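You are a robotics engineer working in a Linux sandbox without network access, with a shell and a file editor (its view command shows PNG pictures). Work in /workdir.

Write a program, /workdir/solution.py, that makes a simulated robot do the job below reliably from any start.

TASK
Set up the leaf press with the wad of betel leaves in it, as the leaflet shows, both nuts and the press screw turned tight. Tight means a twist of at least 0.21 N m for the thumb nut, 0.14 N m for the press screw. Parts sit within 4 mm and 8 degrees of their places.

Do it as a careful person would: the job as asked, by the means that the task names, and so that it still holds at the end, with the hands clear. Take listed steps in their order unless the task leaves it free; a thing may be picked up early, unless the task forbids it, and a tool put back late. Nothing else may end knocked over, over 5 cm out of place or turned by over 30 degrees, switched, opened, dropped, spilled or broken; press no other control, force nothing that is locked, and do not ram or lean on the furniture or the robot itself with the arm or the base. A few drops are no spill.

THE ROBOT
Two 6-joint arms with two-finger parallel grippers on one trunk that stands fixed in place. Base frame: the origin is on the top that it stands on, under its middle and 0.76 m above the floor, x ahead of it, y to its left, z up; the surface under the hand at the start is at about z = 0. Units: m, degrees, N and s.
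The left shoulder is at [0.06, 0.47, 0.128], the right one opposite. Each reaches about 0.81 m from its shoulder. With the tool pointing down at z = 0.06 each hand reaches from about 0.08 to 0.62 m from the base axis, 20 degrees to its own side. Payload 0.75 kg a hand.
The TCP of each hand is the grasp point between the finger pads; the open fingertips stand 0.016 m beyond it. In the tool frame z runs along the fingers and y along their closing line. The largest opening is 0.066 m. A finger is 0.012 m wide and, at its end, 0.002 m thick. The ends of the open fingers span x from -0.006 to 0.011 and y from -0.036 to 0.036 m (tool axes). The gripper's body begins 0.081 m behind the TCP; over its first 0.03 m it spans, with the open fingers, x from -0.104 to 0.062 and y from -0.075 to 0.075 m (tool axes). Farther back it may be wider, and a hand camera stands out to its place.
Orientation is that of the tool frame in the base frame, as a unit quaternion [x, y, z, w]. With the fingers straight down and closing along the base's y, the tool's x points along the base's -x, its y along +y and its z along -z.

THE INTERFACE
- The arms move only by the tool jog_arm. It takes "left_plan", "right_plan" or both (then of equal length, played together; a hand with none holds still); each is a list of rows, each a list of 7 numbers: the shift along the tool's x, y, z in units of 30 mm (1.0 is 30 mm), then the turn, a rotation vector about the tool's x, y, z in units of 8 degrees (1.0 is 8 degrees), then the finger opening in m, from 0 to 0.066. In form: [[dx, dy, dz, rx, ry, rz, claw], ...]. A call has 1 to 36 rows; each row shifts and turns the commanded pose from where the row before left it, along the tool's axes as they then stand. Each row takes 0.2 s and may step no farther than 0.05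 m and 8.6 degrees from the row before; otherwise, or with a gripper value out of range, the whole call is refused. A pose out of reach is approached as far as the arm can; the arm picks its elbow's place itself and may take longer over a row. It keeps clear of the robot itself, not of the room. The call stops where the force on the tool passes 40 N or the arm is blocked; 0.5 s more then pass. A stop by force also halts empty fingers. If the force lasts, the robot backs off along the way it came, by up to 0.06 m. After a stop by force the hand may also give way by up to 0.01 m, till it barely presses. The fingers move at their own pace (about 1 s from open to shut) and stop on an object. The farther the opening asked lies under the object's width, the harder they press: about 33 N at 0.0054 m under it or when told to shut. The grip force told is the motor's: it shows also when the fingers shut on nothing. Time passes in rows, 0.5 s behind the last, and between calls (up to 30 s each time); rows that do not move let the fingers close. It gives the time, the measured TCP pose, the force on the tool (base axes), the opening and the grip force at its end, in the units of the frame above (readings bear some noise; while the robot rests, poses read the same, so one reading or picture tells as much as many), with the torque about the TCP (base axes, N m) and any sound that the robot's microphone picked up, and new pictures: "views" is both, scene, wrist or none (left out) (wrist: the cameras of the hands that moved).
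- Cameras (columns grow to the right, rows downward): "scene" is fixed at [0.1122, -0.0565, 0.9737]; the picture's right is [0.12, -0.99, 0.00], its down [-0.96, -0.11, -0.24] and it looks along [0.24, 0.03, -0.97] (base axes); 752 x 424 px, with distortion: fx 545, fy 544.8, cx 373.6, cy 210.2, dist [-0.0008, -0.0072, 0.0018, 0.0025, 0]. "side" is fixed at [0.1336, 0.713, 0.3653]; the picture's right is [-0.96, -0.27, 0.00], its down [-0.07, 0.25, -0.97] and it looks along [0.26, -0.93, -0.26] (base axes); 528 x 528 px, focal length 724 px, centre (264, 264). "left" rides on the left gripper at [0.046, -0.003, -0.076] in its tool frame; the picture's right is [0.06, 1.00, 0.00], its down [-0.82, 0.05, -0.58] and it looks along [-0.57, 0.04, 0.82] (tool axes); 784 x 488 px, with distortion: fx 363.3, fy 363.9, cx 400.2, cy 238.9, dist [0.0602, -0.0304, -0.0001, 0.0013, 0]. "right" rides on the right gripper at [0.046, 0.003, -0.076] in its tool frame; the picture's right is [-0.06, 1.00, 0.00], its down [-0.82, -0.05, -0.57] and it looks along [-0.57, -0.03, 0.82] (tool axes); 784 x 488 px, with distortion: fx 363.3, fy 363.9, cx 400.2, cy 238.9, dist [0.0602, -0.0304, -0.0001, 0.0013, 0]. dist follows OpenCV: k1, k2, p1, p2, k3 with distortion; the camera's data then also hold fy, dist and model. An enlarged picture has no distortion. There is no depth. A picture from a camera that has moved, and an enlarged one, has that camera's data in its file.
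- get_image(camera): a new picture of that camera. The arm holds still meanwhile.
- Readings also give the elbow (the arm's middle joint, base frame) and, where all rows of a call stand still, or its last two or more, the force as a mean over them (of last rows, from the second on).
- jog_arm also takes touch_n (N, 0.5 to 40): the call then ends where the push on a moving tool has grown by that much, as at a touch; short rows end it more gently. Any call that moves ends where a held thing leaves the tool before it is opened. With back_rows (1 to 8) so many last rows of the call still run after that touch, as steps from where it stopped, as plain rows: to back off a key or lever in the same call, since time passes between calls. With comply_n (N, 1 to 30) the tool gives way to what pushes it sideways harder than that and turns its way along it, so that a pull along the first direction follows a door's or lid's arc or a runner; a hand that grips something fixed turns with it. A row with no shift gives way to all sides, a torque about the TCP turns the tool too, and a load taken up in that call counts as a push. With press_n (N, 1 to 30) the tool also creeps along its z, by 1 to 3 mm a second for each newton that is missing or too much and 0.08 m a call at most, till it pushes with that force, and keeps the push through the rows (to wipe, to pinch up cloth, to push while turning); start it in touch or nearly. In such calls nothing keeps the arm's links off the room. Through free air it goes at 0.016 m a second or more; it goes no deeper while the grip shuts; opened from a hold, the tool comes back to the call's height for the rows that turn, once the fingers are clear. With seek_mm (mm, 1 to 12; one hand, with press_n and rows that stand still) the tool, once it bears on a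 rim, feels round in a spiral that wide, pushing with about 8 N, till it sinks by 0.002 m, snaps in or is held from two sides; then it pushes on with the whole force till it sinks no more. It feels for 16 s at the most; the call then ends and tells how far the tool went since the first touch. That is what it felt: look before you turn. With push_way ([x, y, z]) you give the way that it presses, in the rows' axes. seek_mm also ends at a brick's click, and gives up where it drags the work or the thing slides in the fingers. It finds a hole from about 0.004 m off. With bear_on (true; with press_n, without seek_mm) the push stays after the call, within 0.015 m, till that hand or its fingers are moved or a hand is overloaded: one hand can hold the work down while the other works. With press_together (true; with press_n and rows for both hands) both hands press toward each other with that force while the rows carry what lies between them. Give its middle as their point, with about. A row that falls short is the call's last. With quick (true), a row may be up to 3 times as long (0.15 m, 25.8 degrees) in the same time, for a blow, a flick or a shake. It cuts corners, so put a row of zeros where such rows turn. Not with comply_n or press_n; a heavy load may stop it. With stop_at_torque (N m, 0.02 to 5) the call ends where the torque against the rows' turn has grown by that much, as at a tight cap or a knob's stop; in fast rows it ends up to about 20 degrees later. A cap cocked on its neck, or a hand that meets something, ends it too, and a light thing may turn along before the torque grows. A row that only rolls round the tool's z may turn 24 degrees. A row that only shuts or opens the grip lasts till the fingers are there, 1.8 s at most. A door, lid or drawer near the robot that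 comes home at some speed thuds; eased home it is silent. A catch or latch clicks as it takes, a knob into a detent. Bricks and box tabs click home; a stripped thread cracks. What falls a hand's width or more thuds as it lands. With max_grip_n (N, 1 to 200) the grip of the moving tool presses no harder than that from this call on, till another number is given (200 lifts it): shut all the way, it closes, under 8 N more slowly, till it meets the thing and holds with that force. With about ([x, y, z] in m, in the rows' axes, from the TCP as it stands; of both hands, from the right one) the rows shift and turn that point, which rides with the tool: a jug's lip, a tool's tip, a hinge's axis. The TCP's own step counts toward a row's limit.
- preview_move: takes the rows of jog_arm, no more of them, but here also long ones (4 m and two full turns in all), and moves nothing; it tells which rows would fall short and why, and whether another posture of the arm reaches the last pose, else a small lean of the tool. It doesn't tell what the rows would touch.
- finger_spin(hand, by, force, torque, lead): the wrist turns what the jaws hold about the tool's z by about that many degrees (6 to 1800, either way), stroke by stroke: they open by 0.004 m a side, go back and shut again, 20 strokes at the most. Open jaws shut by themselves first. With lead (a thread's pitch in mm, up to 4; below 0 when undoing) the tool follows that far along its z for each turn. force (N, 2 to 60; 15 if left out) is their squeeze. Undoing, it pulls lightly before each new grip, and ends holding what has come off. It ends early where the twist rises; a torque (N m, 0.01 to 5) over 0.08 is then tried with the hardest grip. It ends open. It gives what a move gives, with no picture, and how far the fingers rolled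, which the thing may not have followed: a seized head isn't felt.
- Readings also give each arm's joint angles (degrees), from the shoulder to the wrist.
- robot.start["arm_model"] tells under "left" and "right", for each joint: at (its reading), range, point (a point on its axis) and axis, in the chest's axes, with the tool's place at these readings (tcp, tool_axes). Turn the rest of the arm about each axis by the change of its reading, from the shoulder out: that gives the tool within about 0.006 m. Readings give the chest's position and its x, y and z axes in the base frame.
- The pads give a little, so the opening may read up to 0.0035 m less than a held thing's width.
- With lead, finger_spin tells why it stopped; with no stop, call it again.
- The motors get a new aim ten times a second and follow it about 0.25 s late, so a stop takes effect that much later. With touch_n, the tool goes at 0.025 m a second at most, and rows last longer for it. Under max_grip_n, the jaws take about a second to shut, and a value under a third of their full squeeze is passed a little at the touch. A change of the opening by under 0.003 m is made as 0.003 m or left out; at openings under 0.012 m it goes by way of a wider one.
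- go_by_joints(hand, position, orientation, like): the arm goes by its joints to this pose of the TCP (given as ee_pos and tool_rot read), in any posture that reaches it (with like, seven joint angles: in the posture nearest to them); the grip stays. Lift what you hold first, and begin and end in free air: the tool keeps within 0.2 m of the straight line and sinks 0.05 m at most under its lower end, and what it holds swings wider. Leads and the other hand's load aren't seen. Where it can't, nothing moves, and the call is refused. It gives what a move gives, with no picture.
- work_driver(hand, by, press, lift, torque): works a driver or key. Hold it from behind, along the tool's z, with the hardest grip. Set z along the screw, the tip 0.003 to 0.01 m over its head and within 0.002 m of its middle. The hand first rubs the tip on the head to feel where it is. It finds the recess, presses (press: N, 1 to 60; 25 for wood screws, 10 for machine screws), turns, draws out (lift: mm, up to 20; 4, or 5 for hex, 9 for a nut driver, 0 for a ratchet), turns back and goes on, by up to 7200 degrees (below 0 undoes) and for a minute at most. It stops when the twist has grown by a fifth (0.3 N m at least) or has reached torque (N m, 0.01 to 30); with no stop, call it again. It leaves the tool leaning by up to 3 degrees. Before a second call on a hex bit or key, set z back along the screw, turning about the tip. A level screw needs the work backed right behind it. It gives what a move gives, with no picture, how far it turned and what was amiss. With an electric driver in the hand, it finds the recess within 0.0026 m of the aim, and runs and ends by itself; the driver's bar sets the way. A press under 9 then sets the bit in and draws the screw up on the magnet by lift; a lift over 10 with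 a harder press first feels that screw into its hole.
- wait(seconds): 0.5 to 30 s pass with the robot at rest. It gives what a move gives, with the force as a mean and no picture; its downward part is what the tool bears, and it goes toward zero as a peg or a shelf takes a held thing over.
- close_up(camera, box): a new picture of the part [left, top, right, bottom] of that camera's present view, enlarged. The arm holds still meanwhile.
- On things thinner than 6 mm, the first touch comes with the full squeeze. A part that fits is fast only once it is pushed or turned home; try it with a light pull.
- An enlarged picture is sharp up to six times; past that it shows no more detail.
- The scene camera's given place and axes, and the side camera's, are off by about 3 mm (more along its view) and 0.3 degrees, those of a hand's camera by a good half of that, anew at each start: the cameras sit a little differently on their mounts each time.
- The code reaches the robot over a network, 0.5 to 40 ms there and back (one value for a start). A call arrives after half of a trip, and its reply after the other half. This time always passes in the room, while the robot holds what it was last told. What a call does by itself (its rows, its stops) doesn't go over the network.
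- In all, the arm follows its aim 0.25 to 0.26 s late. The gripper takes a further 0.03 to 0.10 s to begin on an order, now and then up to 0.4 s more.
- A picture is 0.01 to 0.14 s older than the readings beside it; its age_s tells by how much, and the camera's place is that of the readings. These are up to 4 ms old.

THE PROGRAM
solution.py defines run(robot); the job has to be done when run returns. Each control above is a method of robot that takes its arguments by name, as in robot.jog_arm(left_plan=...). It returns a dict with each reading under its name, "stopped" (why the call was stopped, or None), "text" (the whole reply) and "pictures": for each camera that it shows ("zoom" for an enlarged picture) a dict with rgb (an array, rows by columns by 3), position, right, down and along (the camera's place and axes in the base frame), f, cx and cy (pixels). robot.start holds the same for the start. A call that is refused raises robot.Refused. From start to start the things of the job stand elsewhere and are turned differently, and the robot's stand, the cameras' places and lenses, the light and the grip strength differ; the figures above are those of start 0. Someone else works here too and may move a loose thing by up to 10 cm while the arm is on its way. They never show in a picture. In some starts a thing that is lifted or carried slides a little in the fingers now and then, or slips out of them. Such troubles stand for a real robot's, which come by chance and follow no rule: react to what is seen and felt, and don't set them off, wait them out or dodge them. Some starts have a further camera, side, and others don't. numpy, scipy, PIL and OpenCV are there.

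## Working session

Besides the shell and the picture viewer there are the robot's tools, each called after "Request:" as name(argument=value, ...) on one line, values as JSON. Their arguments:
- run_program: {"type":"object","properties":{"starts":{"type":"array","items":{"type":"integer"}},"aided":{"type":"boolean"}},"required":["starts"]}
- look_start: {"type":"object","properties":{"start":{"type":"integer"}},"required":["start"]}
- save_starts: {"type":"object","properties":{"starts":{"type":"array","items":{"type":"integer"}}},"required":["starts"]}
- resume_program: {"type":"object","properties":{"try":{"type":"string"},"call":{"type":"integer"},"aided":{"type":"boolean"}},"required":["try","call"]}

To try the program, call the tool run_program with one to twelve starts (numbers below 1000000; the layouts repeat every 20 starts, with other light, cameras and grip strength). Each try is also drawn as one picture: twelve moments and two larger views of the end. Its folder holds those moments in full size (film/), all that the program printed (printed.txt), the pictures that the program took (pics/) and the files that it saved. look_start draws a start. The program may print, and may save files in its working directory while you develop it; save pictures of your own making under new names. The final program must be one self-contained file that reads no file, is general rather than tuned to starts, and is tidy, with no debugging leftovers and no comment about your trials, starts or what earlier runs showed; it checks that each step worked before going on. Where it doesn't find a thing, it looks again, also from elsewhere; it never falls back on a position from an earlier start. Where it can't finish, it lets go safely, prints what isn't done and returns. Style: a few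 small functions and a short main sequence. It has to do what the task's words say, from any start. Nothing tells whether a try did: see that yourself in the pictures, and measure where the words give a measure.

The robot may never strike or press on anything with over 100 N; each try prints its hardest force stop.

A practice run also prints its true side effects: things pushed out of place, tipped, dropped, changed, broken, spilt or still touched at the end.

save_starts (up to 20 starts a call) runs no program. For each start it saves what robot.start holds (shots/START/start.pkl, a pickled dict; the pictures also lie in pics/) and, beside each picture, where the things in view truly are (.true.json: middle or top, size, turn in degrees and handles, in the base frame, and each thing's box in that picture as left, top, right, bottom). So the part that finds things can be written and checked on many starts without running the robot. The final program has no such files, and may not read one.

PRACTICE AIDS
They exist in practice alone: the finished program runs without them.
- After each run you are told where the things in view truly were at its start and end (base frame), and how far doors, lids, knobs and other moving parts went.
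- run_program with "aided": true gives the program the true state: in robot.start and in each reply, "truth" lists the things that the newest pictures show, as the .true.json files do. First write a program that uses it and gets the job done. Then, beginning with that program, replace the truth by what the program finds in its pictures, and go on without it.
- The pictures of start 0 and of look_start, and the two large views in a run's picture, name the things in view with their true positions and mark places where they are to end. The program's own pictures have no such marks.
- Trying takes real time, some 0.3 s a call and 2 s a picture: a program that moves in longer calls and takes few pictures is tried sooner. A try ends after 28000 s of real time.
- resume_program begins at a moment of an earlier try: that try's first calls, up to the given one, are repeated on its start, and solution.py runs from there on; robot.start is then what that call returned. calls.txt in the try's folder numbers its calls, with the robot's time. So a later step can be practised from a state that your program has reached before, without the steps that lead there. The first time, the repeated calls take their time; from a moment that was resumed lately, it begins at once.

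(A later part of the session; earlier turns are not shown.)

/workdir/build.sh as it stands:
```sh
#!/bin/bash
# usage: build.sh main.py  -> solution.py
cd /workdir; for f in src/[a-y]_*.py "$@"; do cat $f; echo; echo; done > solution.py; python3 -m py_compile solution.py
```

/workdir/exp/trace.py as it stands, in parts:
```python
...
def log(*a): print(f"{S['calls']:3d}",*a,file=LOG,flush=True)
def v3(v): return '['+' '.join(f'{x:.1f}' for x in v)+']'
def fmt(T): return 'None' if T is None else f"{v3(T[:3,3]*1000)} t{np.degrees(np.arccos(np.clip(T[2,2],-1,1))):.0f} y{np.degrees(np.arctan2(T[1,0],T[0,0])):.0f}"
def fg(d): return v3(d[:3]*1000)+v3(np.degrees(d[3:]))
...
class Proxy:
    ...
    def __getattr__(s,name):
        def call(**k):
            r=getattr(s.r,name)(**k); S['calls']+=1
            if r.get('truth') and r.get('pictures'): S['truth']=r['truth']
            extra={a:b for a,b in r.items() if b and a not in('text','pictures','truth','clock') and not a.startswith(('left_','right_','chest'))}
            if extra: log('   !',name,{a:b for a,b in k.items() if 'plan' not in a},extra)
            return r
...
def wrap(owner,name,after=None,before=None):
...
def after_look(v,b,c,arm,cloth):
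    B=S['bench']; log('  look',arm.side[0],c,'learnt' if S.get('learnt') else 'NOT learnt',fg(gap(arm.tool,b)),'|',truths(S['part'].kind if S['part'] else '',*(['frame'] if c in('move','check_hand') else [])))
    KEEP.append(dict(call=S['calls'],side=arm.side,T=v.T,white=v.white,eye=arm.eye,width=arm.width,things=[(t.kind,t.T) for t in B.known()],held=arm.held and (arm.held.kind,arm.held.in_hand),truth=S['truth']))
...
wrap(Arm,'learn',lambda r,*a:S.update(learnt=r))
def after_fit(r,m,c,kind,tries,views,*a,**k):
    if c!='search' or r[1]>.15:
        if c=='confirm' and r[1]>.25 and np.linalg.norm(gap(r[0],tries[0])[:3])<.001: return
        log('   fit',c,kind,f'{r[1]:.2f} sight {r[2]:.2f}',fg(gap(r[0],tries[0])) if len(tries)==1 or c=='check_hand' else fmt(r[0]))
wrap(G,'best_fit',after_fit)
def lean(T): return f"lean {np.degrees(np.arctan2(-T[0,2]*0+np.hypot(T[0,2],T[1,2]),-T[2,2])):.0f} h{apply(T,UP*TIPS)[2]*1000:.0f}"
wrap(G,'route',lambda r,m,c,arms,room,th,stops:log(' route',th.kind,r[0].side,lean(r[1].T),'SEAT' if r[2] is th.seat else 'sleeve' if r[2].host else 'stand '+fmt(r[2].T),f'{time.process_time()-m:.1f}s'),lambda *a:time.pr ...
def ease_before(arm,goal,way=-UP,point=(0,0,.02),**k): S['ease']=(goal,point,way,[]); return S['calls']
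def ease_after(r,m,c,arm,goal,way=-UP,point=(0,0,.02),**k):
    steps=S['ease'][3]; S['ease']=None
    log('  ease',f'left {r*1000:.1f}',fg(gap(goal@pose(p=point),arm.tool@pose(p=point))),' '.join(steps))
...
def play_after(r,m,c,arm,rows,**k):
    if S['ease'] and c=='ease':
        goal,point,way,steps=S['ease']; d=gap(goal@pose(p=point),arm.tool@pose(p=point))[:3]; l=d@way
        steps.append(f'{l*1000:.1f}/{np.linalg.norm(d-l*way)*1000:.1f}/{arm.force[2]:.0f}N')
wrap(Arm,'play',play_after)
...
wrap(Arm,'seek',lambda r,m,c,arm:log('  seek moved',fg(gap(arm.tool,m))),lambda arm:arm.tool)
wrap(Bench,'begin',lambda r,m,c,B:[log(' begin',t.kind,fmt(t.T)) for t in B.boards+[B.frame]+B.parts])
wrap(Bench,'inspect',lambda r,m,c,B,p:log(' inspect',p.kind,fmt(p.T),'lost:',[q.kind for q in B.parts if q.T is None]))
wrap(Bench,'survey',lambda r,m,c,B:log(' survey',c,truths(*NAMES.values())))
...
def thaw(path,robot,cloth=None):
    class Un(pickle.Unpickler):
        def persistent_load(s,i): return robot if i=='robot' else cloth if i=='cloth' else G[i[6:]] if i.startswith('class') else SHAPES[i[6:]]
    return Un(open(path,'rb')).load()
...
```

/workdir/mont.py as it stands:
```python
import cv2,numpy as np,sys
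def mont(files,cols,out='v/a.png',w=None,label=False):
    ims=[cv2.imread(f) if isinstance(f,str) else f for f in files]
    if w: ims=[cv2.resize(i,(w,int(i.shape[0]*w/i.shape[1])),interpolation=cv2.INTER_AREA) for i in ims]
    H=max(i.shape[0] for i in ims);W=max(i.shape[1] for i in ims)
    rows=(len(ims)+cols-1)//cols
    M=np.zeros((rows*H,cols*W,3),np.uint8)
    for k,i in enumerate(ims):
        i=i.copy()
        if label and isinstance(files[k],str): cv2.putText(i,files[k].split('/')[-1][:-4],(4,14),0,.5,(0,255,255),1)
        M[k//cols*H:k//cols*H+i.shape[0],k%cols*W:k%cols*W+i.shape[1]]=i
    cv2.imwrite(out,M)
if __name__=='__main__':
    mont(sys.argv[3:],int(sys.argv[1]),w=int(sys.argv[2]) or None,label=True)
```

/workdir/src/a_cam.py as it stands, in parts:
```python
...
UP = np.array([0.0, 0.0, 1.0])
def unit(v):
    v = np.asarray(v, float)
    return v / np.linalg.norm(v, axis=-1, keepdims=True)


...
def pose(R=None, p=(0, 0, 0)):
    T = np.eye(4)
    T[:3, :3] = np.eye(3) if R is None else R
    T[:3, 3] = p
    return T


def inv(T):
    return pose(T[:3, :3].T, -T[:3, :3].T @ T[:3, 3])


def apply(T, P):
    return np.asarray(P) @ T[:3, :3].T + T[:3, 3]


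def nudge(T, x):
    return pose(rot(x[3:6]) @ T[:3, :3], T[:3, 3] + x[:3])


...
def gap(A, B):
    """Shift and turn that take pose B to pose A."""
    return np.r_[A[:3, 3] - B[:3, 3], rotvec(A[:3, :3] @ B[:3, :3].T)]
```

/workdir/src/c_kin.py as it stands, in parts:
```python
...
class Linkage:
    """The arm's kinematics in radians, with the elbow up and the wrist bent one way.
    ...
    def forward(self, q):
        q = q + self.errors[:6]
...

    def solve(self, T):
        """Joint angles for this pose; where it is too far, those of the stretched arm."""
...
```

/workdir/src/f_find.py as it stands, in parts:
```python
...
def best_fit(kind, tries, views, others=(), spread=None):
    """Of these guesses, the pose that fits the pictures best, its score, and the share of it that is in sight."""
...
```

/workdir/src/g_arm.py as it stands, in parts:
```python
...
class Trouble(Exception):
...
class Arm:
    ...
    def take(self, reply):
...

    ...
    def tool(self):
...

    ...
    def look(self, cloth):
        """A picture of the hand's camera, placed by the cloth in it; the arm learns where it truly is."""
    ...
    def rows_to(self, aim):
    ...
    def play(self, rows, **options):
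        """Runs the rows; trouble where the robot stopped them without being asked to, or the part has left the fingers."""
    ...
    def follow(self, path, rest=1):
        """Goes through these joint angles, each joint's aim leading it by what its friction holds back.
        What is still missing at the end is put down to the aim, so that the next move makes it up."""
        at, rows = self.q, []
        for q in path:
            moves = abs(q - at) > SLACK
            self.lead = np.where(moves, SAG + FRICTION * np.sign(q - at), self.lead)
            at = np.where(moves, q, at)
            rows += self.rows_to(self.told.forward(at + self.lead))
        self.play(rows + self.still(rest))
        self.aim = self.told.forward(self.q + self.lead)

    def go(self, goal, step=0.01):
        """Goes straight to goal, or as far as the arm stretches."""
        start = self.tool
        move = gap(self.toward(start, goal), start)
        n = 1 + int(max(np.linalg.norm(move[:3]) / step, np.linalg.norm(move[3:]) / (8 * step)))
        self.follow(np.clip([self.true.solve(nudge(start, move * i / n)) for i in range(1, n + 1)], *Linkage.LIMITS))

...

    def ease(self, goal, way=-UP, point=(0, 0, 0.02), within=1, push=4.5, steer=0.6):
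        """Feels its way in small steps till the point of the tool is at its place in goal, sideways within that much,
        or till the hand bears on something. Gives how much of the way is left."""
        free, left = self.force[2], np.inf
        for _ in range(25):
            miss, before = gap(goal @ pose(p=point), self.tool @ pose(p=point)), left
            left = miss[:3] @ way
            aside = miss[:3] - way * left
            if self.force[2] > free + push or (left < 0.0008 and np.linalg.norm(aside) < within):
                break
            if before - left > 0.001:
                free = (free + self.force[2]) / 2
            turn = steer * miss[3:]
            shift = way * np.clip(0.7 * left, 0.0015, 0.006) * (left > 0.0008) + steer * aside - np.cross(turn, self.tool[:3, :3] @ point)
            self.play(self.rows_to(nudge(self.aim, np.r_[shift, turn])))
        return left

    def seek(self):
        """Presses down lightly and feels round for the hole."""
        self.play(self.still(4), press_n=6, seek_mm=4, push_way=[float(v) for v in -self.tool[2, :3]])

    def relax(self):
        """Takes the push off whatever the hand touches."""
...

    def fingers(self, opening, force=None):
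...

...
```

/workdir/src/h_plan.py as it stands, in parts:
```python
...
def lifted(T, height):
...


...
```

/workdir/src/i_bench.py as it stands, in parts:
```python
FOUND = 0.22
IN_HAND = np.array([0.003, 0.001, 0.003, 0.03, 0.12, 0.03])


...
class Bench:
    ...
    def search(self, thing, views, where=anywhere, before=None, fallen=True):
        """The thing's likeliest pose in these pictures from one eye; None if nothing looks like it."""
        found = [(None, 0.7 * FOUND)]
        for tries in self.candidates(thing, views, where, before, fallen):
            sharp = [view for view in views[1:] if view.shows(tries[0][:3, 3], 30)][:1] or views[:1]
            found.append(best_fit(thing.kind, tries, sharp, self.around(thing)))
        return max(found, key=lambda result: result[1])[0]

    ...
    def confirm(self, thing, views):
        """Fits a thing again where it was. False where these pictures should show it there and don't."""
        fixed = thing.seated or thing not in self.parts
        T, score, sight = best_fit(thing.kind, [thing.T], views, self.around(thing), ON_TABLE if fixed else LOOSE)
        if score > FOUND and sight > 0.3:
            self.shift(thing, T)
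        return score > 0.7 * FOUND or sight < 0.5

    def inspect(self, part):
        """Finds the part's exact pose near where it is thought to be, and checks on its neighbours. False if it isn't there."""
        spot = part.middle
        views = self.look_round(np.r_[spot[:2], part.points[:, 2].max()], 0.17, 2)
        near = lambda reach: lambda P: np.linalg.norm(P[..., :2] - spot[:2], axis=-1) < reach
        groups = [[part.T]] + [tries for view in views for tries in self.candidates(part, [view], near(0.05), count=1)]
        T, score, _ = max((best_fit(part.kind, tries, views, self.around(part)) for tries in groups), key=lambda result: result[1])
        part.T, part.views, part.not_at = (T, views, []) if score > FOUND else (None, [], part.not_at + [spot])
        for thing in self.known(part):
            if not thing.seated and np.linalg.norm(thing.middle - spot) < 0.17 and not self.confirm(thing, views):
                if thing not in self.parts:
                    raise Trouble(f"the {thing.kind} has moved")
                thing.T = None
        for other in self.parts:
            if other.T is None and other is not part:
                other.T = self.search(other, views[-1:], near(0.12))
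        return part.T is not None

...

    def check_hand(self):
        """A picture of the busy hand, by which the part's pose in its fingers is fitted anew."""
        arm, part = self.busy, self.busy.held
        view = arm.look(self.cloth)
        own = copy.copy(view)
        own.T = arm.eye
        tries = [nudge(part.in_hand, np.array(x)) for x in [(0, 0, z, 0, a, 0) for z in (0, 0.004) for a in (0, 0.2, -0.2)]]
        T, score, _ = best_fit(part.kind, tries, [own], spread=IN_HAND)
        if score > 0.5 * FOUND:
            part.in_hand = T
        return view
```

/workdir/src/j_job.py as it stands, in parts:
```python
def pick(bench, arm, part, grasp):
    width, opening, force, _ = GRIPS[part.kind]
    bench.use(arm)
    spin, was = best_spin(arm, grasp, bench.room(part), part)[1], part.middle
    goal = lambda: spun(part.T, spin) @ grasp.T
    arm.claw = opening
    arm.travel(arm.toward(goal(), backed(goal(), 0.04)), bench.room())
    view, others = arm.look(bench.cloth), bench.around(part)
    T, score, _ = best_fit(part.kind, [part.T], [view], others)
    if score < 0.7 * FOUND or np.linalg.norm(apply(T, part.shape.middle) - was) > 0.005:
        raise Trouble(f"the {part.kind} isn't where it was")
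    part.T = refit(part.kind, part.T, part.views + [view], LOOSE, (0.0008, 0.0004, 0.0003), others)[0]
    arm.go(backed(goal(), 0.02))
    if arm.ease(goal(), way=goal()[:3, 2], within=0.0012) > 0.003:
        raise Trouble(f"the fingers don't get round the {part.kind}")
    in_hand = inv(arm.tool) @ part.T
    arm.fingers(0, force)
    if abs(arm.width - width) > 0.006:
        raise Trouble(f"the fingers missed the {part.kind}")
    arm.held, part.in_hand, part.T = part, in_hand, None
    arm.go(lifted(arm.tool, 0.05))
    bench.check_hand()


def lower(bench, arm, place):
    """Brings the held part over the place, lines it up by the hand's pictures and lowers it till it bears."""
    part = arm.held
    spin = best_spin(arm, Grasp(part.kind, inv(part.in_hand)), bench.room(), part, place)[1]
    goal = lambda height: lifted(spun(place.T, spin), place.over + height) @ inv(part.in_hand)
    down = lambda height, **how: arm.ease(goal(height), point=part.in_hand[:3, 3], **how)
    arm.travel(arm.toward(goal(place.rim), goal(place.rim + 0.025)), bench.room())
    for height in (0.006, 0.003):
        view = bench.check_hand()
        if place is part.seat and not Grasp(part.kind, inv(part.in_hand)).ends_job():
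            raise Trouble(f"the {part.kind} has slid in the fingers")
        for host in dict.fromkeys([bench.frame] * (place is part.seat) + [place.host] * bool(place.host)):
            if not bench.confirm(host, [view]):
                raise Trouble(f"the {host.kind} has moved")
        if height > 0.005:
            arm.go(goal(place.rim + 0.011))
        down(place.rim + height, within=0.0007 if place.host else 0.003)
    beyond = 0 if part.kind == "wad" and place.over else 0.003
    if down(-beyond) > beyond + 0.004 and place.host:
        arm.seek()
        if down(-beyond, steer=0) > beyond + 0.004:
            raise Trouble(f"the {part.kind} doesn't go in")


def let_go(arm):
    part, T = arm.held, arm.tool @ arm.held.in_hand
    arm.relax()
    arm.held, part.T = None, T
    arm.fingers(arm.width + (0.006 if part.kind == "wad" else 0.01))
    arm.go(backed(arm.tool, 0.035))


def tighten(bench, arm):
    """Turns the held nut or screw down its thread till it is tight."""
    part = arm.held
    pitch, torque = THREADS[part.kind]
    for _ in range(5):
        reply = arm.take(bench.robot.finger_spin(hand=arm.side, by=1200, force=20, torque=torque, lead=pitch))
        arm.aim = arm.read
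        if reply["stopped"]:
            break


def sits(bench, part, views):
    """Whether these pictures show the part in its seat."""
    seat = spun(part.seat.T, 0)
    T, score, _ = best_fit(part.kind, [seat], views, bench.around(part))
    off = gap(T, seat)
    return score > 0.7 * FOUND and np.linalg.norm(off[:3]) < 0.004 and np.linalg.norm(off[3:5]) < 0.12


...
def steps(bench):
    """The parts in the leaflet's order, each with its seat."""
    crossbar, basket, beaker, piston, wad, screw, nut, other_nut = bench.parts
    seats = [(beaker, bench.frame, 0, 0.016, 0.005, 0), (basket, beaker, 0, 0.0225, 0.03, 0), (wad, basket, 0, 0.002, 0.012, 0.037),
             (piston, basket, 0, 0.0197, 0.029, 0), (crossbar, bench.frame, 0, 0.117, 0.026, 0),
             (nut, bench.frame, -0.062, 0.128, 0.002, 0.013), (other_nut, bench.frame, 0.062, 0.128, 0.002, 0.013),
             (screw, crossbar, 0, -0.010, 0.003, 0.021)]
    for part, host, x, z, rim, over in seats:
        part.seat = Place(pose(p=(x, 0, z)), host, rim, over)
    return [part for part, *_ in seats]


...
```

```bash
cd /workdir && python3 - <<'EOF'
s=open('src/g_arm.py').read()
a=s.index('    def ease('); b=s.index('    def seek(')
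s=s[:a]+'''    def ease(self, goal, way=-UP, point=(0, 0, 0.02), within=1, steer=0.8):
        """Feels its way in small steps till the point of the tool is at its place in goal, sideways within that much,
        or till the hand bears on something. Gives how much of the way is left."""
        free, left, point = self.force[2], np.inf, pose(p=point)
        for _ in range(20):
            miss, before = gap(goal @ point, self.tool @ point), left
            left = miss[:3] @ way
            miss[:3] -= way * left
            if before - left > 0.0008:
                free = (free + self.force[2]) / 2
            elif self.force[2] > free + 4.5:
                break
            if -0.0015 < left < 0.001 and np.linalg.norm(miss[:3]) < within:
                break
            step = np.clip(0.7 * left, 0.0015, 0.006) if left > 0.001 else 0.7 * left
            self.follow([self.true.solve(nudge(self.tool @ point, steer * miss + np.r_[way * step, 0, 0, 0]) @ inv(point))], 0)
        return left

'''+s[b:]
s=s.replace('''        for q in path:
            moves =''','''        for q in np.clip(path, *Linkage.LIMITS):
            moves =''')
s=s.replace('self.follow(np.clip([self.true.solve(nudge(start, move * i / n)) for i in range(1, n + 1)], *Linkage.LIMITS))','self.follow([self.true.solve(nudge(start, move * i / n)) for i in range(1, n + 1)])')
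open('src/g_arm.py','w').write(s)

s=open('src/i_bench.py').read()
s=s.replace('''FOUND = 0.22
IN_HAND = np.array([0.003, 0.001, 0.003, 0.03, 0.12, 0.03])
''','''FOUND = {"blue board": 0.22, "teal board": 0.22, "frame": 0.22, "crossbar": 0.3, "basket": 0.28, "beaker": 0.25, "piston": 0.27,
         "wad": 0.2, "screw": 0.17, "nut": 0.36}
GRIPPED = np.array([0.002, 0.002, 0.0001, 0.02, 0.02, 0.03])
SLID = np.array([0.003, 0.001, 0.003, 0.03, 0.12, 0.03])
''')
s=s.replace('found = [(None, 0.7 * FOUND)]','found = [(None, 0.8 * FOUND[thing.kind])]')
s=s.replace('if score > FOUND and sight > 0.3:','if score > FOUND[thing.kind] and sight > 0.3:')
s=s.replace('return score > 0.7 * FOUND or sight < 0.5','return score > 0.7 * FOUND[thing.kind] or sight < 0.5')
s=s.replace('if score > FOUND else (None','if score > FOUND[part.kind] else (None')
a=s.index('    def check_hand')
s=s[:a]+'''    def check_hand(self, carried=True):
        """A picture of the busy hand, by which the part's pose in its fingers is fitted anew.
        One picture tells little of the depth, so that is kept unless the part shows to have slid."""
        arm, part = self.busy, self.busy.held
        view = arm.look(self.cloth)
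        own = copy.copy(view)
        own.T = arm.eye
        turns = (0,) if part.kind == "wad" else (0, 0.2, -0.2)
        tries = [nudge(part.in_hand, np.array([0, 0, z, 0, a, 0])) for z in (0, 0.004) for a in turns]
        T, score, _ = best_fit(part.kind, tries, [own], spread=SLID)
        seen = [unit(apply(place, part.shape.middle) - own.eye) for place in (T, part.in_hand)]
        if not carried or (np.linalg.norm(seen[0] - seen[1]) < 0.012 and np.linalg.norm(gap(T, part.in_hand)[3:]) < 0.06):
            T, score, _ = best_fit(part.kind, [part.in_hand], [own], spread=GRIPPED)
        if score > 0.5 * FOUND[part.kind]:
            part.in_hand = T
        return view
'''
open('src/i_bench.py','w').write(s)

s=open('src/j_job.py').read()
s=s.replace('if score < 0.7 * FOUND or np','if score < 0.7 * FOUND[part.kind] or np')
s=s.replace('return score > 0.7 * FOUND and','return score > 0.7 * FOUND[part.kind] and')
s=s.replace('''    in_hand = inv(arm.tool) @ part.T
    arm.fingers(0, force)
''','''    arm.relax()
    arm.fingers(0, force)
''')
s=s.replace('''    arm.held, part.in_hand, part.T = part, in_hand, None
    arm.go(lifted(arm.tool, 0.05))
    bench.check_hand()
''','''    arm.held, part.in_hand, part.T = part, inv(arm.tool) @ part.T, None
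    bench.check_hand(carried=False)
    arm.go(lifted(arm.tool, 0.05))
''')
a=s.index('    beyond = 0 if'); b=s.index('def let_go')
s=s[:a]+'''    if part.kind == "wad" and place.over:
        down(0, within=0.0015)
        return
    blocked = lambda height, steer: down(height, steer=steer) + height > max(0.0025, 0.55 * place.rim)
    if place.rim > 0.007:
        down(place.rim - 0.004)
    if blocked(-0.004, 0.2) and place.host:
        arm.seek()
        if blocked(-0.004, 0):
            raise Trouble(f"the {part.kind} doesn't go in")


'''+s[b:]
s=s.replace('0.128, 0.002, 0.013)','0.128, 0.009, 0.006)').replace('-0.010, 0.003, 0.021)','-0.010, 0.006, 0.018)')
s=s.replace('''        if reply["stopped"]:
            break
''','''        arm.look(bench.cloth)
        if reply["stopped"] and _ > 1:
            break
''')
open('src/j_job.py','w').write(s)

s=open('exp/trace.py').read()
s=s.replace("not a.startswith(('left_','right_','chest'))}","not a.startswith(('left_','right_','chest')) and 'joints allow' not in a}")
s=s.replace("            if extra: log(","            if name=='finger_spin' and not S.get('spun'): S['spun']=1; log(r['text'][-700:])\n            if extra: log(")
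a=s.index('def after_fit'); b=s.index("wrap(G,'best_fit'")
s=s[:a]+'''FITS=[]
def after_fit(r,m,c,kind,tries,views,*a,**k):
    if c in('search','inspect'): FITS.append((r[1],fmt(r[0]))); return
    if c=='confirm' and (r[1]>.25 and np.linalg.norm(gap(r[0],tries[0])[:3])<.001 or r[2]<.3): return
    if c=='check_hand' and len(tries)>1 and np.linalg.norm(gap(r[0],tries[0])[:3])<.0015 and r[1]>.3: return
    log('   fit',c,kind,f'{r[1]:.2f}/{r[2]:.2f}',fg(gap(r[0],tries[0])),'loose'*(len(tries)>1))
def fits():
    best=sorted(FITS,reverse=True); FITS.clear(); return ' '.join(f'{s:.2f}' for s,_ in best[:4])+(' best '+best[0][1] if best else '')
wrap(Bench,'search',lambda r,m,c,B,t,*a,**k:(log('   search',c,t.kind,fits(),'-> None'*(r is None)),FITS.extend(m)),lambda *a,**k:(FITS[:],FITS.clear())[0])
'''+s[b:]
s=s.replace("log(' inspect',p.kind,fmt(p.T),'lost:'","log(' inspect',p.kind,fits(),'lost:'")
s=s.replace("if S['ease'] and c=='ease':","if S['ease']:")
s=s.replace("wrap(Bench,'begin',lambda r,m,c,B:[log(' begin',t.kind,fmt(t.T)) for t in B.boards+[B.frame]+B.parts])\n","")
s=s.replace("*(['frame'] if c in('move','check_hand') else [])","*(['frame'] if c in('move','tighten') else [])")
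s=s.replace("""steps.append(f'{l*1000:.1f}/{np.linalg.norm(d-l*way)*1000:.1f}/{arm.force[2]:.0f}N')""","""steps.append(f'{l*1000:.1f}/{np.linalg.norm(d-l*way)*1000:.1f}/{arm.force[2]:.0f}')""")
open('exp/trace.py','w').write(s)
EOF
cat > rs <<'EOF'
#!/bin/bash
# usage: rs run call   (build for resume)
cd /workdir; echo "RESUME=('$1',$2)" > /tmp/resume.py; ./build.sh exp/trace.py /tmp/resume.py
EOF
chmod +x rs; ./rs 018_start21 275; sed -n '273,277p' runs/018_start21/calls.txt; ls runs/018_start21/*.pkl
```

```text
273 361.4 s jog_arm
274 362.9 s jog_arm
275 362.9 s get_image
276 366.4 s jog_arm
277 366.4 s get_image
runs/018_start21/ck151.pkl
runs/018_start21/ck237.pkl
runs/018_start21/ck275.pkl
runs/018_start21/ck51.pkl
runs/018_start21/ck9.pkl
runs/018_start21/ck93.pkl
runs/018_start21/cloth.pkl
runs/018_start21/keep.pkl
```

Request:
resume_program(try="018_start21", call=275, aided=true)

```text
start 21: the program crashed; ended at 620 s after 100 calls; force stops 0; side effects: none; picture: runs/019_start21/film.png
truly, at the start (base frame, m): leaf press frame middle [0.248, 0.055, 0.072], turned -96.0 degrees; juice beaker middle [0.17, 0.271, 0.034], turned -171.0 degrees; strainer basket middle [0.265, 0.208, 0.033], turned -23.0 degrees; betel leaf wad middle [0.355, 0.25, 0.017], turned -90.0 degrees; piston middle [0.44, 0.214, 0.03], turned -7.0 degrees; crossbar middle [0.248, -0.137, 0.015], turned 95.0 degrees; thumb nut middle [0.346, -0.171, 0.015], turned 7.0 degrees; thumb nut middle [0.401, -0.073, 0.01], turned -13.0 degrees; press screw middle [0.318, -0.087, 0.02], turned -78.0 degrees; strainer board middle [0.305, 0.25, 0.004], turned -90.0 degrees; crossbar board middle [0.305, -0.132, 0.017], turned -91.0 degrees; fresh betel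 leaf middle [0.347, 0.416, 0.005], its own corners [[0.309, 0.455, 0.005], [0.295, 0.406, 0.006], [0.352, 0.39, 0.005], [0.366, 0.437, 0.004]], 100% lying open; steel cup of fennel seeds middle [0.33, -0.25, 0.02], turned -90.0 degrees; fresh betel leaf middle [0.271, 0.455, 0.005], its own corners [[0.247, 0.398, 0.004], [0.305, 0.404, 0.005], [0.275, 0.52, 0.004], [0.271, 0.52, 0.004]], 100% lying open; steel thali middle [0.32, 0.46, 0.012], turned -90.0 degrees; steel cup of rock sugar middle [0.42, -0.255, 0.02], turned -90.0 degrees
truly, at the end (base frame, m): leaf press frame middle [0.248, 0.055, 0.072], turned -96.0 degrees; juice beaker middle [0.248, 0.056, 0.042], turned -124.0 degrees; strainer basket middle [0.248, 0.056, 0.063], turned -24.0 degrees; betel leaf wad middle [0.248, 0.056, 0.051], turned -118.0 degrees; piston middle [0.249, 0.056, 0.082], turned -27.0 degrees; crossbar middle [0.248, 0.056, 0.124], turned -97.0 degrees; thumb nut middle [0.241, -0.006, 0.142], turned 39.0 degrees; thumb nut middle [0.401, -0.073, 0.01], turned -13.0 degrees; press screw middle [0.316, -0.088, 0.02], turned -119.0 degrees; fresh betel leaf middle [0.271, 0.455, 0.005], its own corners [[0.247, 0.398, 0.004], [0.305, 0.404, 0.005], [0.275, 0.52, 0.004], [0.271, 0.52, 0.004]], 100% lying open; side plate middle [0.26, -0.535, 0.01], turned -90.0 degrees; steel thali middle [0.32, 0.46, 0.012], turned -90.0 degrees; fresh betel leaf middle [0.349, 0.494, 0.005], its own corners [[0.291, 0.511, 0.004], [0.306, 0.452, 0.006], [0.362, 0.462, 0.005], [0.345, 0.529, 0.004]], 100% lying open; fresh betel leaf middle [0.347, 0.416, 0.005], its own corners [[0.309, 0.455, 0.005], [0.295, 0.406, 0.006], [0.352, 0.39, 0.005], [0.366, 0.437, 0.004]], 100% lying open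; steel cup of cardamom pods middle [0.365, -0.335, 0.02], turned -90.0 degrees; lid middle [0.51, -0.55, 0.059], turned -12.0 degrees
Trying again: the nut left the fingers.
Trying again: the nut isn't where it was.
Traceback (most recent call last):
  File "solution.py", line 1512, in run
    try: _run(robot)
         ~~~~^^^^^^^
  File "solution.py", line 1403, in run
    mount(bench, part)
    ~~~~~^^^^^^^^^^^^^
  File "solution.py", line 1435, in g
    r=f(*a,**k)
  File "solution.py", line 1374, in mount
    move(bench, part)
    ~~~~^^^^^^^^^^^^^
  File "solution.py", line 1345, in move
    bench.find(part)
    ~~~~~~~~~~^^^^^^
  File "solution.py", line 1237, in find
    if part.T is not None and self.inspect(part):
                              ~~~~~~~~~~~~^^^^^^
  File "solution.py", line 1435, in g
    r=f(*a,**k)
  File "solution.py", line 1212, in inspect
    T, score, _ = max((best_fit(part.kind, tries, views, self.around(part)) for tries in groups), key=lambda result: result[1])
                  ~~~^^^^^^^^^^^^^^^^^^^^^^^^^^^^^^^^^^^^^^^^^^^^^^^^^^^^^^^^^^^^^^^^^^^^^^^^^^^^^^^^^^^^^^^^^^^^^^^^^^^^^^^^^^
  File "solution.py", line 1212, in <genexpr>
    T, score, _ = max((best_fit(part.kind, tries, views, self.around(part)) for tries in groups), key=lambda result: result[1])
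                       ~~~~~~~~^^^^^^^^^^^^^^^^^^^^^^^^^^^^^^^^^^^^^^^^^^^^
  File "solution.py", line 1435, in g
    r=f(*a,**k)
  File "solution.py", line 570, in best_fit
    fine = np.clip(min(0.8 * np.linalg.norm(view.eye - tries[0][:3, 3]) / view.K[0, 0] for view in views), 0.0003, 0.001)
                   ~~~^^^^^^^^^^^^^^^^^^^^^^^^^^^^^^^^^^^^^^^^^^^^^^^^^^^^^^^^^^^^^^^^^^^^^^^^^^^^^^^^^^^
ValueError: min() iterable argument is empty
```

```bash
cd /workdir; SKIP="travel" W=900 ./lg 019_start21 275 380 | grep -v "^  \(File\|  \)" | cut -c1-420 | head -90
```

```text
275 === MOUNT nut cpu 0s
277   look r look_at learnt [-1.9 -0.3 0.7][0.2 0.1 -0.3] | nut [346, -171, 15] y7 t0; nut [401, -73, 10] y-13 t42
279   look r look_at learnt [-0.1 0.6 -0.7][-0.0 0.1 0.1] | nut [346, -171, 15] y7 t0; nut [401, -73, 10] y-13 t42
279    fit confirm screw 0.12/0.61 [2.5 -2.2 -3.4][3.8 0.5 2.0] 
279    fit confirm nut 0.45/1.00 [0.1 -1.4 -4.6][-3.6 -1.7 1.4] 
279  inspect nut 0.65 0.65 0.64 0.22 best [338.2 -164.9 6.5] t2 y0 lost: []
279  route nut right lean 0 h4 SEAT 0.5s
281   look r pick learnt [-0.0 0.2 -0.1][-0.0 0.0 0.1] | nut [346, -171, 15] y7 t0; nut [401, -73, 10] y-13 t42
281    fit pick nut 0.63/1.00 [-0.4 -1.8 -0.5][-4.5 1.4 -0.1] 
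286   ease left 0.6 [0.1 0.2 -0.6][-0.0 0.1 -0.0] 13.5/0.7/3 7.7/0.4/2 2.3/0.0/3 0.6/0.2/2
288   fingers pick 0 -> 25.7 12.5 [0.4 0.2 0.3][0.1 -0.2 0.1]
289   look r check_hand NOT learnt [0.0 0.0 0.0][0.0 0.0 0.0] | nut [346, -171, 15] y8 t0; nut [401, -73, 10] y-13 t42
289    fit check_hand nut 0.61/0.68 [-0.2 -0.2 -0.0][0.1 -0.2 0.0] 
290  route nut right lean 1 h5 SEAT 0.0s
292   look r check_hand learnt [0.5 -0.3 0.3][0.1 0.2 -0.1] | nut [242, -5, 175] y39 t1; nut [401, -73, 10] y-13 t42
292    fit check_hand nut 0.60/0.68 [-0.0 -0.1 0.0][0.1 0.4 0.0] 
313   ease left 0.4 [-0.4 0.1 -1.7][-0.1 -0.0 -0.2] -1.0/0.8/2 -0.1/0.8/2 3.1/1.5/-4 -2.1/3.1/2 1.0/2.1/-4 1.0/1.5/2 -0.3/1.0/2 0.7/1.0/-5 0.8/1.2/-2 1.5/0.3/-4 -2.2/0.3/1 1.9/0.9/-3 -0.8/1.3/1 2.4/0.2/-4 0.1/1.6/2 -1.0/1.6/1 2.2/2.8/-1 -1.9/2.2/1 0.4/1.2/-3 1.7/0.4/-3
314   look r check_hand learnt [0.2 -0.2 0.1][-0.0 -0.0 0.0] | nut [242, -7, 158] y40 t0; nut [401, -73, 10] y-13 t42
314    fit check_hand nut 0.62/0.67 [-0.1 0.0 0.0][0.1 0.3 0.0] 
319   ease left -0.1 [-0.1 -0.6 0.1][-0.4 0.0 -0.4] 1.3/1.3/2 -2.4/1.1/-2 -2.8/1.3/2 1.3/0.5/-3 -0.1/0.6/1
321   ease left -0.4 [-0.4 0.2 0.4][-0.0 -0.1 0.2] 2.9/0.1/3 -0.4/0.4/2
323   ease left 4.4 [-0.7 -0.1 -4.4][-0.4 0.2 0.5] 4.4/0.6/9 4.4/0.7/12
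324 , 0.0]
324    ! finger_spin {'hand': 'right', 'by': 1200, 'force': 20, 'torque': 0.3, 'lead': 1.5} {'stopped': 'the force on the tool changed by as much as was asked; the commanded pose is now the measured one', 'fingers rolled': 1.0, 'strokes': 1}
325   look r tighten learnt [-0.4 0.2 -0.3][0.1 0.1 0.0] | frame [248, 55, 72] y-96 t0; nut [241, -6, 142] y39 t0; nut [401, -73, 10] y-13 t42
326    ! finger_spin {'hand': 'right', 'by': 1200, 'force': 20, 'torque': 0.3, 'lead': 1.5} {'stopped': 'the jaws are shut, and hold nothing'}
327   look r tighten learnt [0.1 0.0 0.2][0.0 -0.0 0.0] | frame [248, 55, 72] y-96 t0; nut [241, -6, 142] y39 t0; nut [401, -73, 10] y-13 t42
328    ! finger_spin {'hand': 'right', 'by': 1200, 'force': 20, 'torque': 0.3, 'lead': 1.5} {'stopped': 'the jaws are shut, and hold nothing'}
329   look r tighten learnt [0.0 0.1 0.0][0.0 -0.0 -0.0] | frame [248, 55, 72] y-96 t0; nut [241, -6, 142] y39 t0; nut [401, -73, 10] y-13 t42
330 PRINT Trying again: the nut left the fingers.
332   fingers back_off 10 -> 10.5 0.1 [0.3 0.1 0.0][0.1 -0.1 0.0]
341    search survey frame 0.48 0.11 0.10 0.09 best [240.8 60.8 -0.0] t0 y84 
341  survey find frame [248, 55, 72] y-96 t0; beaker [248, 56, 42] y-124 t0; basket [248, 56, 63] y-24 t0; wad [248, 56, 51] y-118 t0; piston [249, 56, 82] y-27 t0; crossbar [248, 56, 124] y-97 t0; nut [241, -6, 142] y39 t0; nut [401, -73, 10] y-13 t42; screw [316, -88, 20] y-119 t85
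341    search find nut 0.37 0.29 0.26 0.26 best [206.9 -15.4 10.1] t45 y9 
343   look r look_at learnt [0.7 -0.1 0.3][-0.1 -0.4 0.2] | nut [241, -6, 142] y39 t0; nut [401, -73, 10] y-13 t42
345   look r look_at learnt [0.0 -0.8 -0.4][-0.2 0.1 -0.0] | nut [241, -6, 142] y39 t0; nut [401, -73, 10] y-13 t42
345    fit confirm screw 0.10/0.85 [7.0 3.8 -4.1][-0.2 -0.4 7.1] 
345    search inspect screw 0.12 0.12 0.10 0.10 best [326.8 105.3 29.9] t89 y-150 -> None
345  inspect nut 0.30 0.26 0.25 0.22 best [217.8 -59.2 21.0] t91 y120 lost: ['screw', 'nut']
345    search find nut 0.38 0.37 0.34 0.28 best [321.1 -249.3 17.8] t84 y-99 
347   look r look_at learnt [0.3 0.9 0.5][0.1 0.1 -0.0] | nut [241, -6, 142] y39 t0; nut [401, -73, 10] y-13 t42
349   look r look_at learnt [-0.5 0.3 -0.2][-0.1 0.1 -0.1] | nut [241, -6, 142] y39 t0; nut [401, -73, 10] y-13 t42
349    search inspect screw 0.12 0.11 0.10 0.08 best [334.6 -219.1 27.3] t95 y6 -> None
349  inspect nut 0.28 0.25 0.21 0.18 best [318.9 -247.0 19.3] t88 y-94 lost: ['screw', 'nut']
349    search find nut 0.39 0.37 0.34 0.28 best [317.9 -235.0 17.8] t76 y102 
351   look r look_at learnt [0.0 0.0 -0.3][-0.1 0.0 -0.0] | nut [241, -6, 142] y39 t0; nut [401, -73, 10] y-13 t42
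353   look r look_at learnt [0.2 -0.2 0.3][0.0 -0.1 0.0] | nut [241, -6, 142] y39 t0; nut [401, -73, 10] y-13 t42
353    search inspect screw 0.14 0.09 0.08 0.08 best [282.3 -317.6 29.7] t97 y-90 
353  inspect nut 0.40 0.39 0.31 0.20 best [326.3 -238.8 16.3] t93 y-40 lost: []
353  route nut right lean 35 h5 stand [100.0 -156.1 0.0] t0 y0 6.0s
355   look r pick NOT learnt [0.0 0.0 0.0][0.0 0.0 0.0] | nut [241, -6, 142] y39 t0; nut [401, -73, 10] y-13 t42
355    fit pick nut 0.11/1.00 [-7.5 10.5 -0.9][1.1 1.6 3.6] 
355 PRINT Trying again: the nut isn't where it was.
357   fingers back_off 49 -> 49.5 0.1 [-0.0 0.0 0.1][0.1 -0.0 0.1]
360   look r look_at learnt [-0.2 0.3 -0.7][0.0 0.0 -0.1] | nut [241, -6, 142] y39 t0; nut [401, -73, 10] y-13 t42
362   look r look_at learnt [-0.2 -0.1 0.7][-0.0 -0.0 0.1] | nut [241, -6, 142] y39 t0; nut [401, -73, 10] y-13 t42
362    fit confirm screw 0.06/1.00 [2.0 1.7 0.8][-1.7 0.3 1.7] 
362    search inspect screw 0.10 0.10 0.09 0.09 best [372.9 -197.4 22.1] t100 y4 -> None
362  inspect nut 0.33 0.32 0.32 0.30 best [326.4 -241.6 18.7] t97 y-40 lost: ['screw', 'nut']
370    search survey frame 0.48 0.11 0.10 0.09 best [240.8 60.8 -0.0] t0 y84 
370  survey find frame [248, 55, 72] y-96 t0; beaker [248, 56, 42] y-124 t0; basket [248, 56, 63] y-24 t0; wad [248, 56, 51] y-118 t0; piston [249, 56, 82] y-27 t0; crossbar [248, 56, 124] y-97 t0; nut [241, -6, 142] y39 t0; nut [401, -73, 10] y-13 t42; screw [316, -88, 20] y-119 t85
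370    search find screw  -> None
370    search find nut  -> None
370    search find nut 0.36 0.35 0.35 0.31 best [206.9 -15.4 10.1] t45 y9 
372   look r look_at learnt [1.0 -0.2 0.3][0.1 -0.2 0.0] | nut [241, -6, 142] y39 t0; nut [401, -73, 10] y-13 t42
374   look r look_at learnt [0.2 -0.5 -0.1][-0.1 0.1 -0.2] | nut [241, -6, 142] y39 t0; nut [401, -73, 10] y-13 t42
374    fit confirm frame 0.42/0.47 [0.4 2.2 0.1][0.0 0.0 0.2] 
374    search inspect screw 0.11 0.08 0.08 0.08 best [216.5 55.3 22.1] t90 y1 -> None
374  inspect nut 0.20 0.16 0.16 0.15 best [214.5 -36.9 19.5] t100 y96 lost: ['screw', 'nut']
374    search find nut 0.35 0.35 0.31 0.30 best [552.2 -397.0 17.3] t79 y-101 
375 Traceback (most recent call last):
375 END cpu 101s
```

```bash
cd /workdir && grep -n -A16 "^324 , 0.0" runs/019_start21/log.txt | cut -c1-300 | head -18; ls runs/019_start21/pics | grep png | head -30 | tr '\n' ' '; head -3 runs/019_start21/calls.txt
```

```text
27:324 , 0.0]
28-left_grip_width: 0.025
29-left_finger_force: 0.0
30-left_joint angles: [2.7, -30.7, 0.0, 111.1, -3.5, 100.1, 7.1]
31-left_elbow: [-0.042, 0.4751, 0.4159]
32-right_ee_pos: [0.2486, -0.018, 0.1901]
33-right_tool_rot: [0.805, 0.591, -0.037, 0.029]
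34-right_ft_force: [-2.6, -3.1, -3.6]
35-right_moment: [0.04, -0.04, 0.08]
36-right_grip_width: 0.0655
37-right_finger_force: 0.2
38-right_joint angles: [67.6, 32.3, 0.0, 50.1, -0.6, 102.8, 174.8]
39-right_elbow: [0.1399, -0.2752, 0.35]
40-chest position: [-0.0001, -0.0001, 0.1279]
41-chest axes: [[1.0, 0.0, 0.0], [0.0, 1.0, 0.0], [0.0, 0.0, 1.0]]
42-stopped: the force on the tool changed by as much as was asked; the commanded pose is now the measured one
43-fingers rolled: 1.0
309_right.png 311_right.png 314_right.png 316_right.png 324_right.png 328_right.png 350_right.png 363_right.png 365_right.png 367_right.png 373_scene.png 374_zoom.png 375_zoom.png 376_zoom.png 377_zoom.png 378_zoom.png 379_zoom.png 381_right.png 383_right.png 386_right.png 388_right.png 390_right.png 392_right.png 395_right.png 400_right.png 402_right.png 404_scene.png 405_zoom.png 406_zoom.png 407_zoom.png 1 3.1 s jog_arm
2 7.8 s jog_arm
3 7.9 s get_image
```

```bash
cd /workdir && sed -n '318,332p' runs/019_start21/calls.txt; cat runs/019_start21/pics/363_right.json | head -c 600; python3 mont.py 2 700 runs/019_start21/pics/{328,350,363,365}_right.png
```

```text
318 411.9 s jog_arm
319 412.6 s jog_arm
320 413.4 s jog_arm
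321 414.1 s jog_arm
322 414.8 s jog_arm
323 415.5 s jog_arm
324 461.1 s finger_spin
325 461.1 s get_image
326 465.6 s finger_spin
327 465.6 s get_image
328 468.1 s finger_spin
329 468.1 s get_image
330 469.2 s jog_arm
331 469.9 s jog_arm
332 472.7 s jog_arm
{"position": [0.2678, 0.0322, 0.2613], "right": [0.9342, -0.3566, 0.0062], "down": [-0.275, -0.7093, 0.649], "along": [-0.227, -0.6081, -0.7607], "f": 363.3, "cx": 400.2, "cy": 238.9, "fy": 363.9, "dist": [0.0602, -0.0304, -0.0001, 0.0013, 0], "model": "radial", "age_s": 0.022}
```

View /workdir/v/a.png

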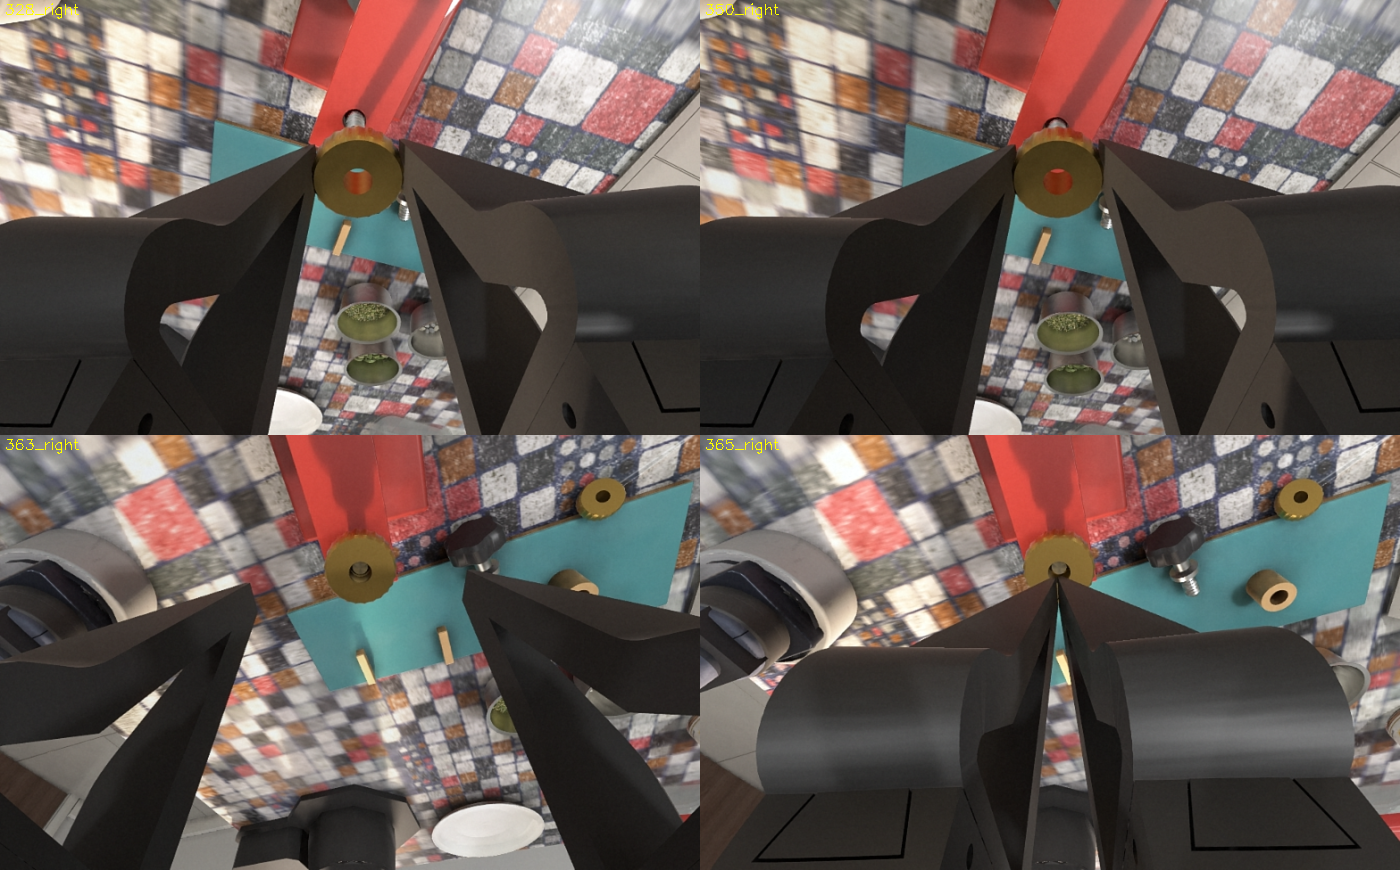

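```bash
cd /workdir && cat > exp/xbase.py <<'EOF'
def setup(robot,folder,ck,side,kind=None):
    robot=Proxy(robot)
    cloth,scene=thaw(f'/workdir/runs/{folder}/cloth.pkl',robot)
    B=thaw(f'/workdir/runs/{folder}/ck{ck}.pkl',robot,cloth); B.scene=scene; S['bench']=B
    arm=B.busy=B.arms[side=='right']; arm.take(robot.start); arm.aim=arm.told.forward(arm.q+arm.lead); arm.claw=0
    S['part']=[p for p in B.parts if p.kind==kind][0]
    return robot,B,arm
def state(arm,tag=''):
    r=arm.reply; log(tag,f"t{r['clock']:.1f}",'tool',v3(arm.tool[:3,3]*1000),'J6',round(np.degrees(arm.q[5])),'F',v3(arm.force),'Mz',r[arm.side+'_moment'][2],'w',arm.width,'g',r[arm.side+'_finger_force'])
def spin(arm,**k):
    r=arm.take(arm.robot.finger_spin(hand=arm.side,**k)); arm.aim=arm.read; state(arm,'spun'); arm.look(S['bench'].cloth)
EOF
cat > exp/x1.py <<'EOF'
def run(robot):
    S['spun']=1
    robot,B,arm=setup(robot,'019_start21',275,'right','nut')
    state(arm,'start'); arm.look(B.cloth)
    arm.play(arm.rows_to(lifted(arm.aim,.005))); state(arm,'relaxed')
    spin(arm,by=90,force=20,lead=1.5)
    spin(arm,by=360,force=20,lead=1.5)
    spin(arm,by=360,force=20)
    spin(arm,by=1200,force=20,lead=1.5,torque=.3)
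EOF
./build.sh exp/trace.py exp/xbase.py exp/x1.py
```

```text
(no output)
```

Request:
resume_program(try="019_start21", call=323, aided=true)

```text
start 21: the program ran to its end; ended at 530 s after 10 calls; force stops 0; side effects: none; picture: runs/020_start21/film.png
truly, at the start (base frame, m): leaf press frame middle [0.248, 0.055, 0.072], turned -96.0 degrees; juice beaker middle [0.17, 0.271, 0.034], turned -171.0 degrees; strainer basket middle [0.265, 0.208, 0.033], turned -23.0 degrees; betel leaf wad middle [0.355, 0.25, 0.017], turned -90.0 degrees; piston middle [0.44, 0.214, 0.03], turned -7.0 degrees; crossbar middle [0.248, -0.137, 0.015], turned 95.0 degrees; thumb nut middle [0.346, -0.171, 0.015], turned 7.0 degrees; thumb nut middle [0.401, -0.073, 0.01], turned -13.0 degrees; press screw middle [0.318, -0.087, 0.02], turned -78.0 degrees; strainer board middle [0.305, 0.25, 0.004], turned -90.0 degrees; crossbar board middle [0.305, -0.132, 0.017], turned -91.0 degrees; fresh betel leaf middle [0.347, 0.416, 0.005], its own corners [[0.309, 0.455, 0.005], [0.295, 0.406, 0.006], [0.352, 0.39, 0.005], [0.366, 0.437, 0.004]], 100% lying open; steel cup of fennel seeds middle [0.33, -0.25, 0.02], turned -90.0 degrees; fresh betel leaf middle [0.271, 0.455, 0.005], its own corners [[0.247, 0.398, 0.004], [0.305, 0.404, 0.005], [0.275, 0.52, 0.004], [0.271, 0.52, 0.004]], 100% lying open; steel thali middle [0.32, 0.46, 0.012], turned -90.0 degrees; steel cup of rock sugar middle [0.42, -0.255, 0.02], turned -90.0 degrees
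truly, at the end (base frame, m): leaf press frame middle [0.248, 0.055, 0.072], turned -96.0 degrees; juice beaker middle [0.248, 0.056, 0.042], turned -124.0 degrees; strainer basket middle [0.248, 0.056, 0.063], turned -24.0 degrees; piston middle [0.249, 0.056, 0.082], turned -27.0 degrees; crossbar middle [0.248, 0.056, 0.124], turned -97.0 degrees; thumb nut middle [0.242, -0.006, 0.142], turned 35.0 degrees; thumb nut middle [0.401, -0.073, 0.01], turned -13.0 degrees; press screw middle [0.316, -0.088, 0.02], turned -119.0 degrees; crossbar board middle [0.304, -0.132, 0.017], turned -91.0 degrees; fresh betel leaf middle [0.271, 0.455, 0.005], its own corners [[0.247, 0.398, 0.004], [0.305, 0.404, 0.005], [0.275, 0.52, 0.004], [0.271, 0.52, 0.004]], 100% lying open; steel thali middle [0.32, 0.46, 0.012], turned -90.0 degrees; fresh betel leaf middle [0.349, 0.494, 0.005], its own corners [[0.291, 0.511, 0.004], [0.306, 0.452, 0.006], [0.362, 0.462, 0.005], [0.345, 0.529, 0.004]], 100% lying open; fresh betel leaf middle [0.347, 0.416, 0.005], its own corners [[0.309, 0.455, 0.005], [0.295, 0.406, 0.006], [0.352, 0.39, 0.005], [0.366, 0.437, 0.004]], 100% lying open; steel cup of fennel seeds middle [0.33, -0.25, 0.02], turned -90.0 degrees; strainer board middle [0.305, 0.25, 0.004], turned -90.0 degrees; napkin middle [0.26, 0.685, 0.002], its own corners [[0.183, 0.753, 0.001], [0.182, 0.747, 0.002], [0.187, 0.748, 0.003], [0.189, 0.75, 0.004]], 27% lying open
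```

```bash
cd /workdir; cut -c1-330 runs/020*/log.txt
```

```text
  0 start t415.5 tool [234.7 -0.4 155.8] J6 138 F [2.0 6.2 11.0] Mz 0.04 w 0.0254 g 15.9
  1   look r run learnt [-0.5 0.3 -0.3][0.1 0.4 -0.1] | nut [241, -6, 141] y39 t0; nut [401, -73, 10] y-13 t42
  2 relaxed t416.7 tool [234.3 0.1 155.6] J6 138 F [-2.5 -6.6 -0.5] Mz 0.06 w 0.0254 g 15.8
  3    ! finger_spin {'hand': 'right', 'by': 90, 'force': 20, 'lead': 1.5} {'stopped': 'the arm has no room for the strokes', 'fingers rolled': 3.0, 'strokes': 3}
  3 spun t442.4 tool [233.7 -2.2 155.3] J6 175 F [-1.1 -3.0 0.0] Mz 0.03 w 0.0265 g 19.6
  4   look r spin learnt [0.2 0.1 0.1][0.0 -0.1 -0.0] | nut [241, -6, 142] y39 t0; nut [401, -73, 10] y-13 t42
  5    ! finger_spin {'hand': 'right', 'by': 360, 'force': 20, 'lead': 1.5} {'stopped': 'the arm has no room for the strokes', 'fingers rolled': 3.0, 'strokes': 3}
  5 spun t468.4 tool [233.8 -3.5 156.2] J6 175 F [-0.6 1.1 1.0] Mz 0.05 w 0.0265 g 18.8
  6   look r spin learnt [-0.3 0.1 0.1][0.1 -0.0 0.0] | nut [242, -6, 142] y37 t0; nut [401, -73, 10] y-13 t42
  7    ! finger_spin {'hand': 'right', 'by': 360, 'force': 20} {'stopped': 'the arm has no room for the strokes', 'fingers rolled': 3.0, 'strokes': 3}
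  7 spun t499.1 tool [233.7 -3.8 156.1] J6 175 F [-2.0 -1.8 0.6] Mz 0.0 w 0.0269 g 17.4
  8   look r spin learnt [-0.0 -0.2 -0.2][-0.0 0.0 0.0] | nut [242, -6, 142] y35 t0; nut [401, -73, 10] y-13 t42
  9    ! finger_spin {'hand': 'right', 'by': 1200, 'force': 20, 'lead': 1.5, 'torque': 0.3} {'stopped': 'the force on the tool changed by as much as was asked; the commanded pose is now the measured one'}
  9 spun t530.3 tool [233.8 -4.4 189.9] J6 159 F [-0.3 -1.2 -2.4] Mz 0.09 w 0.0659 g 0.1
 10   look r spin learnt [0.0 -0.1 0.1][-0.0 0.0 -0.0] | nut [242, -6, 142] y35 t0; nut [401, -73, 10] y-13 t42
```

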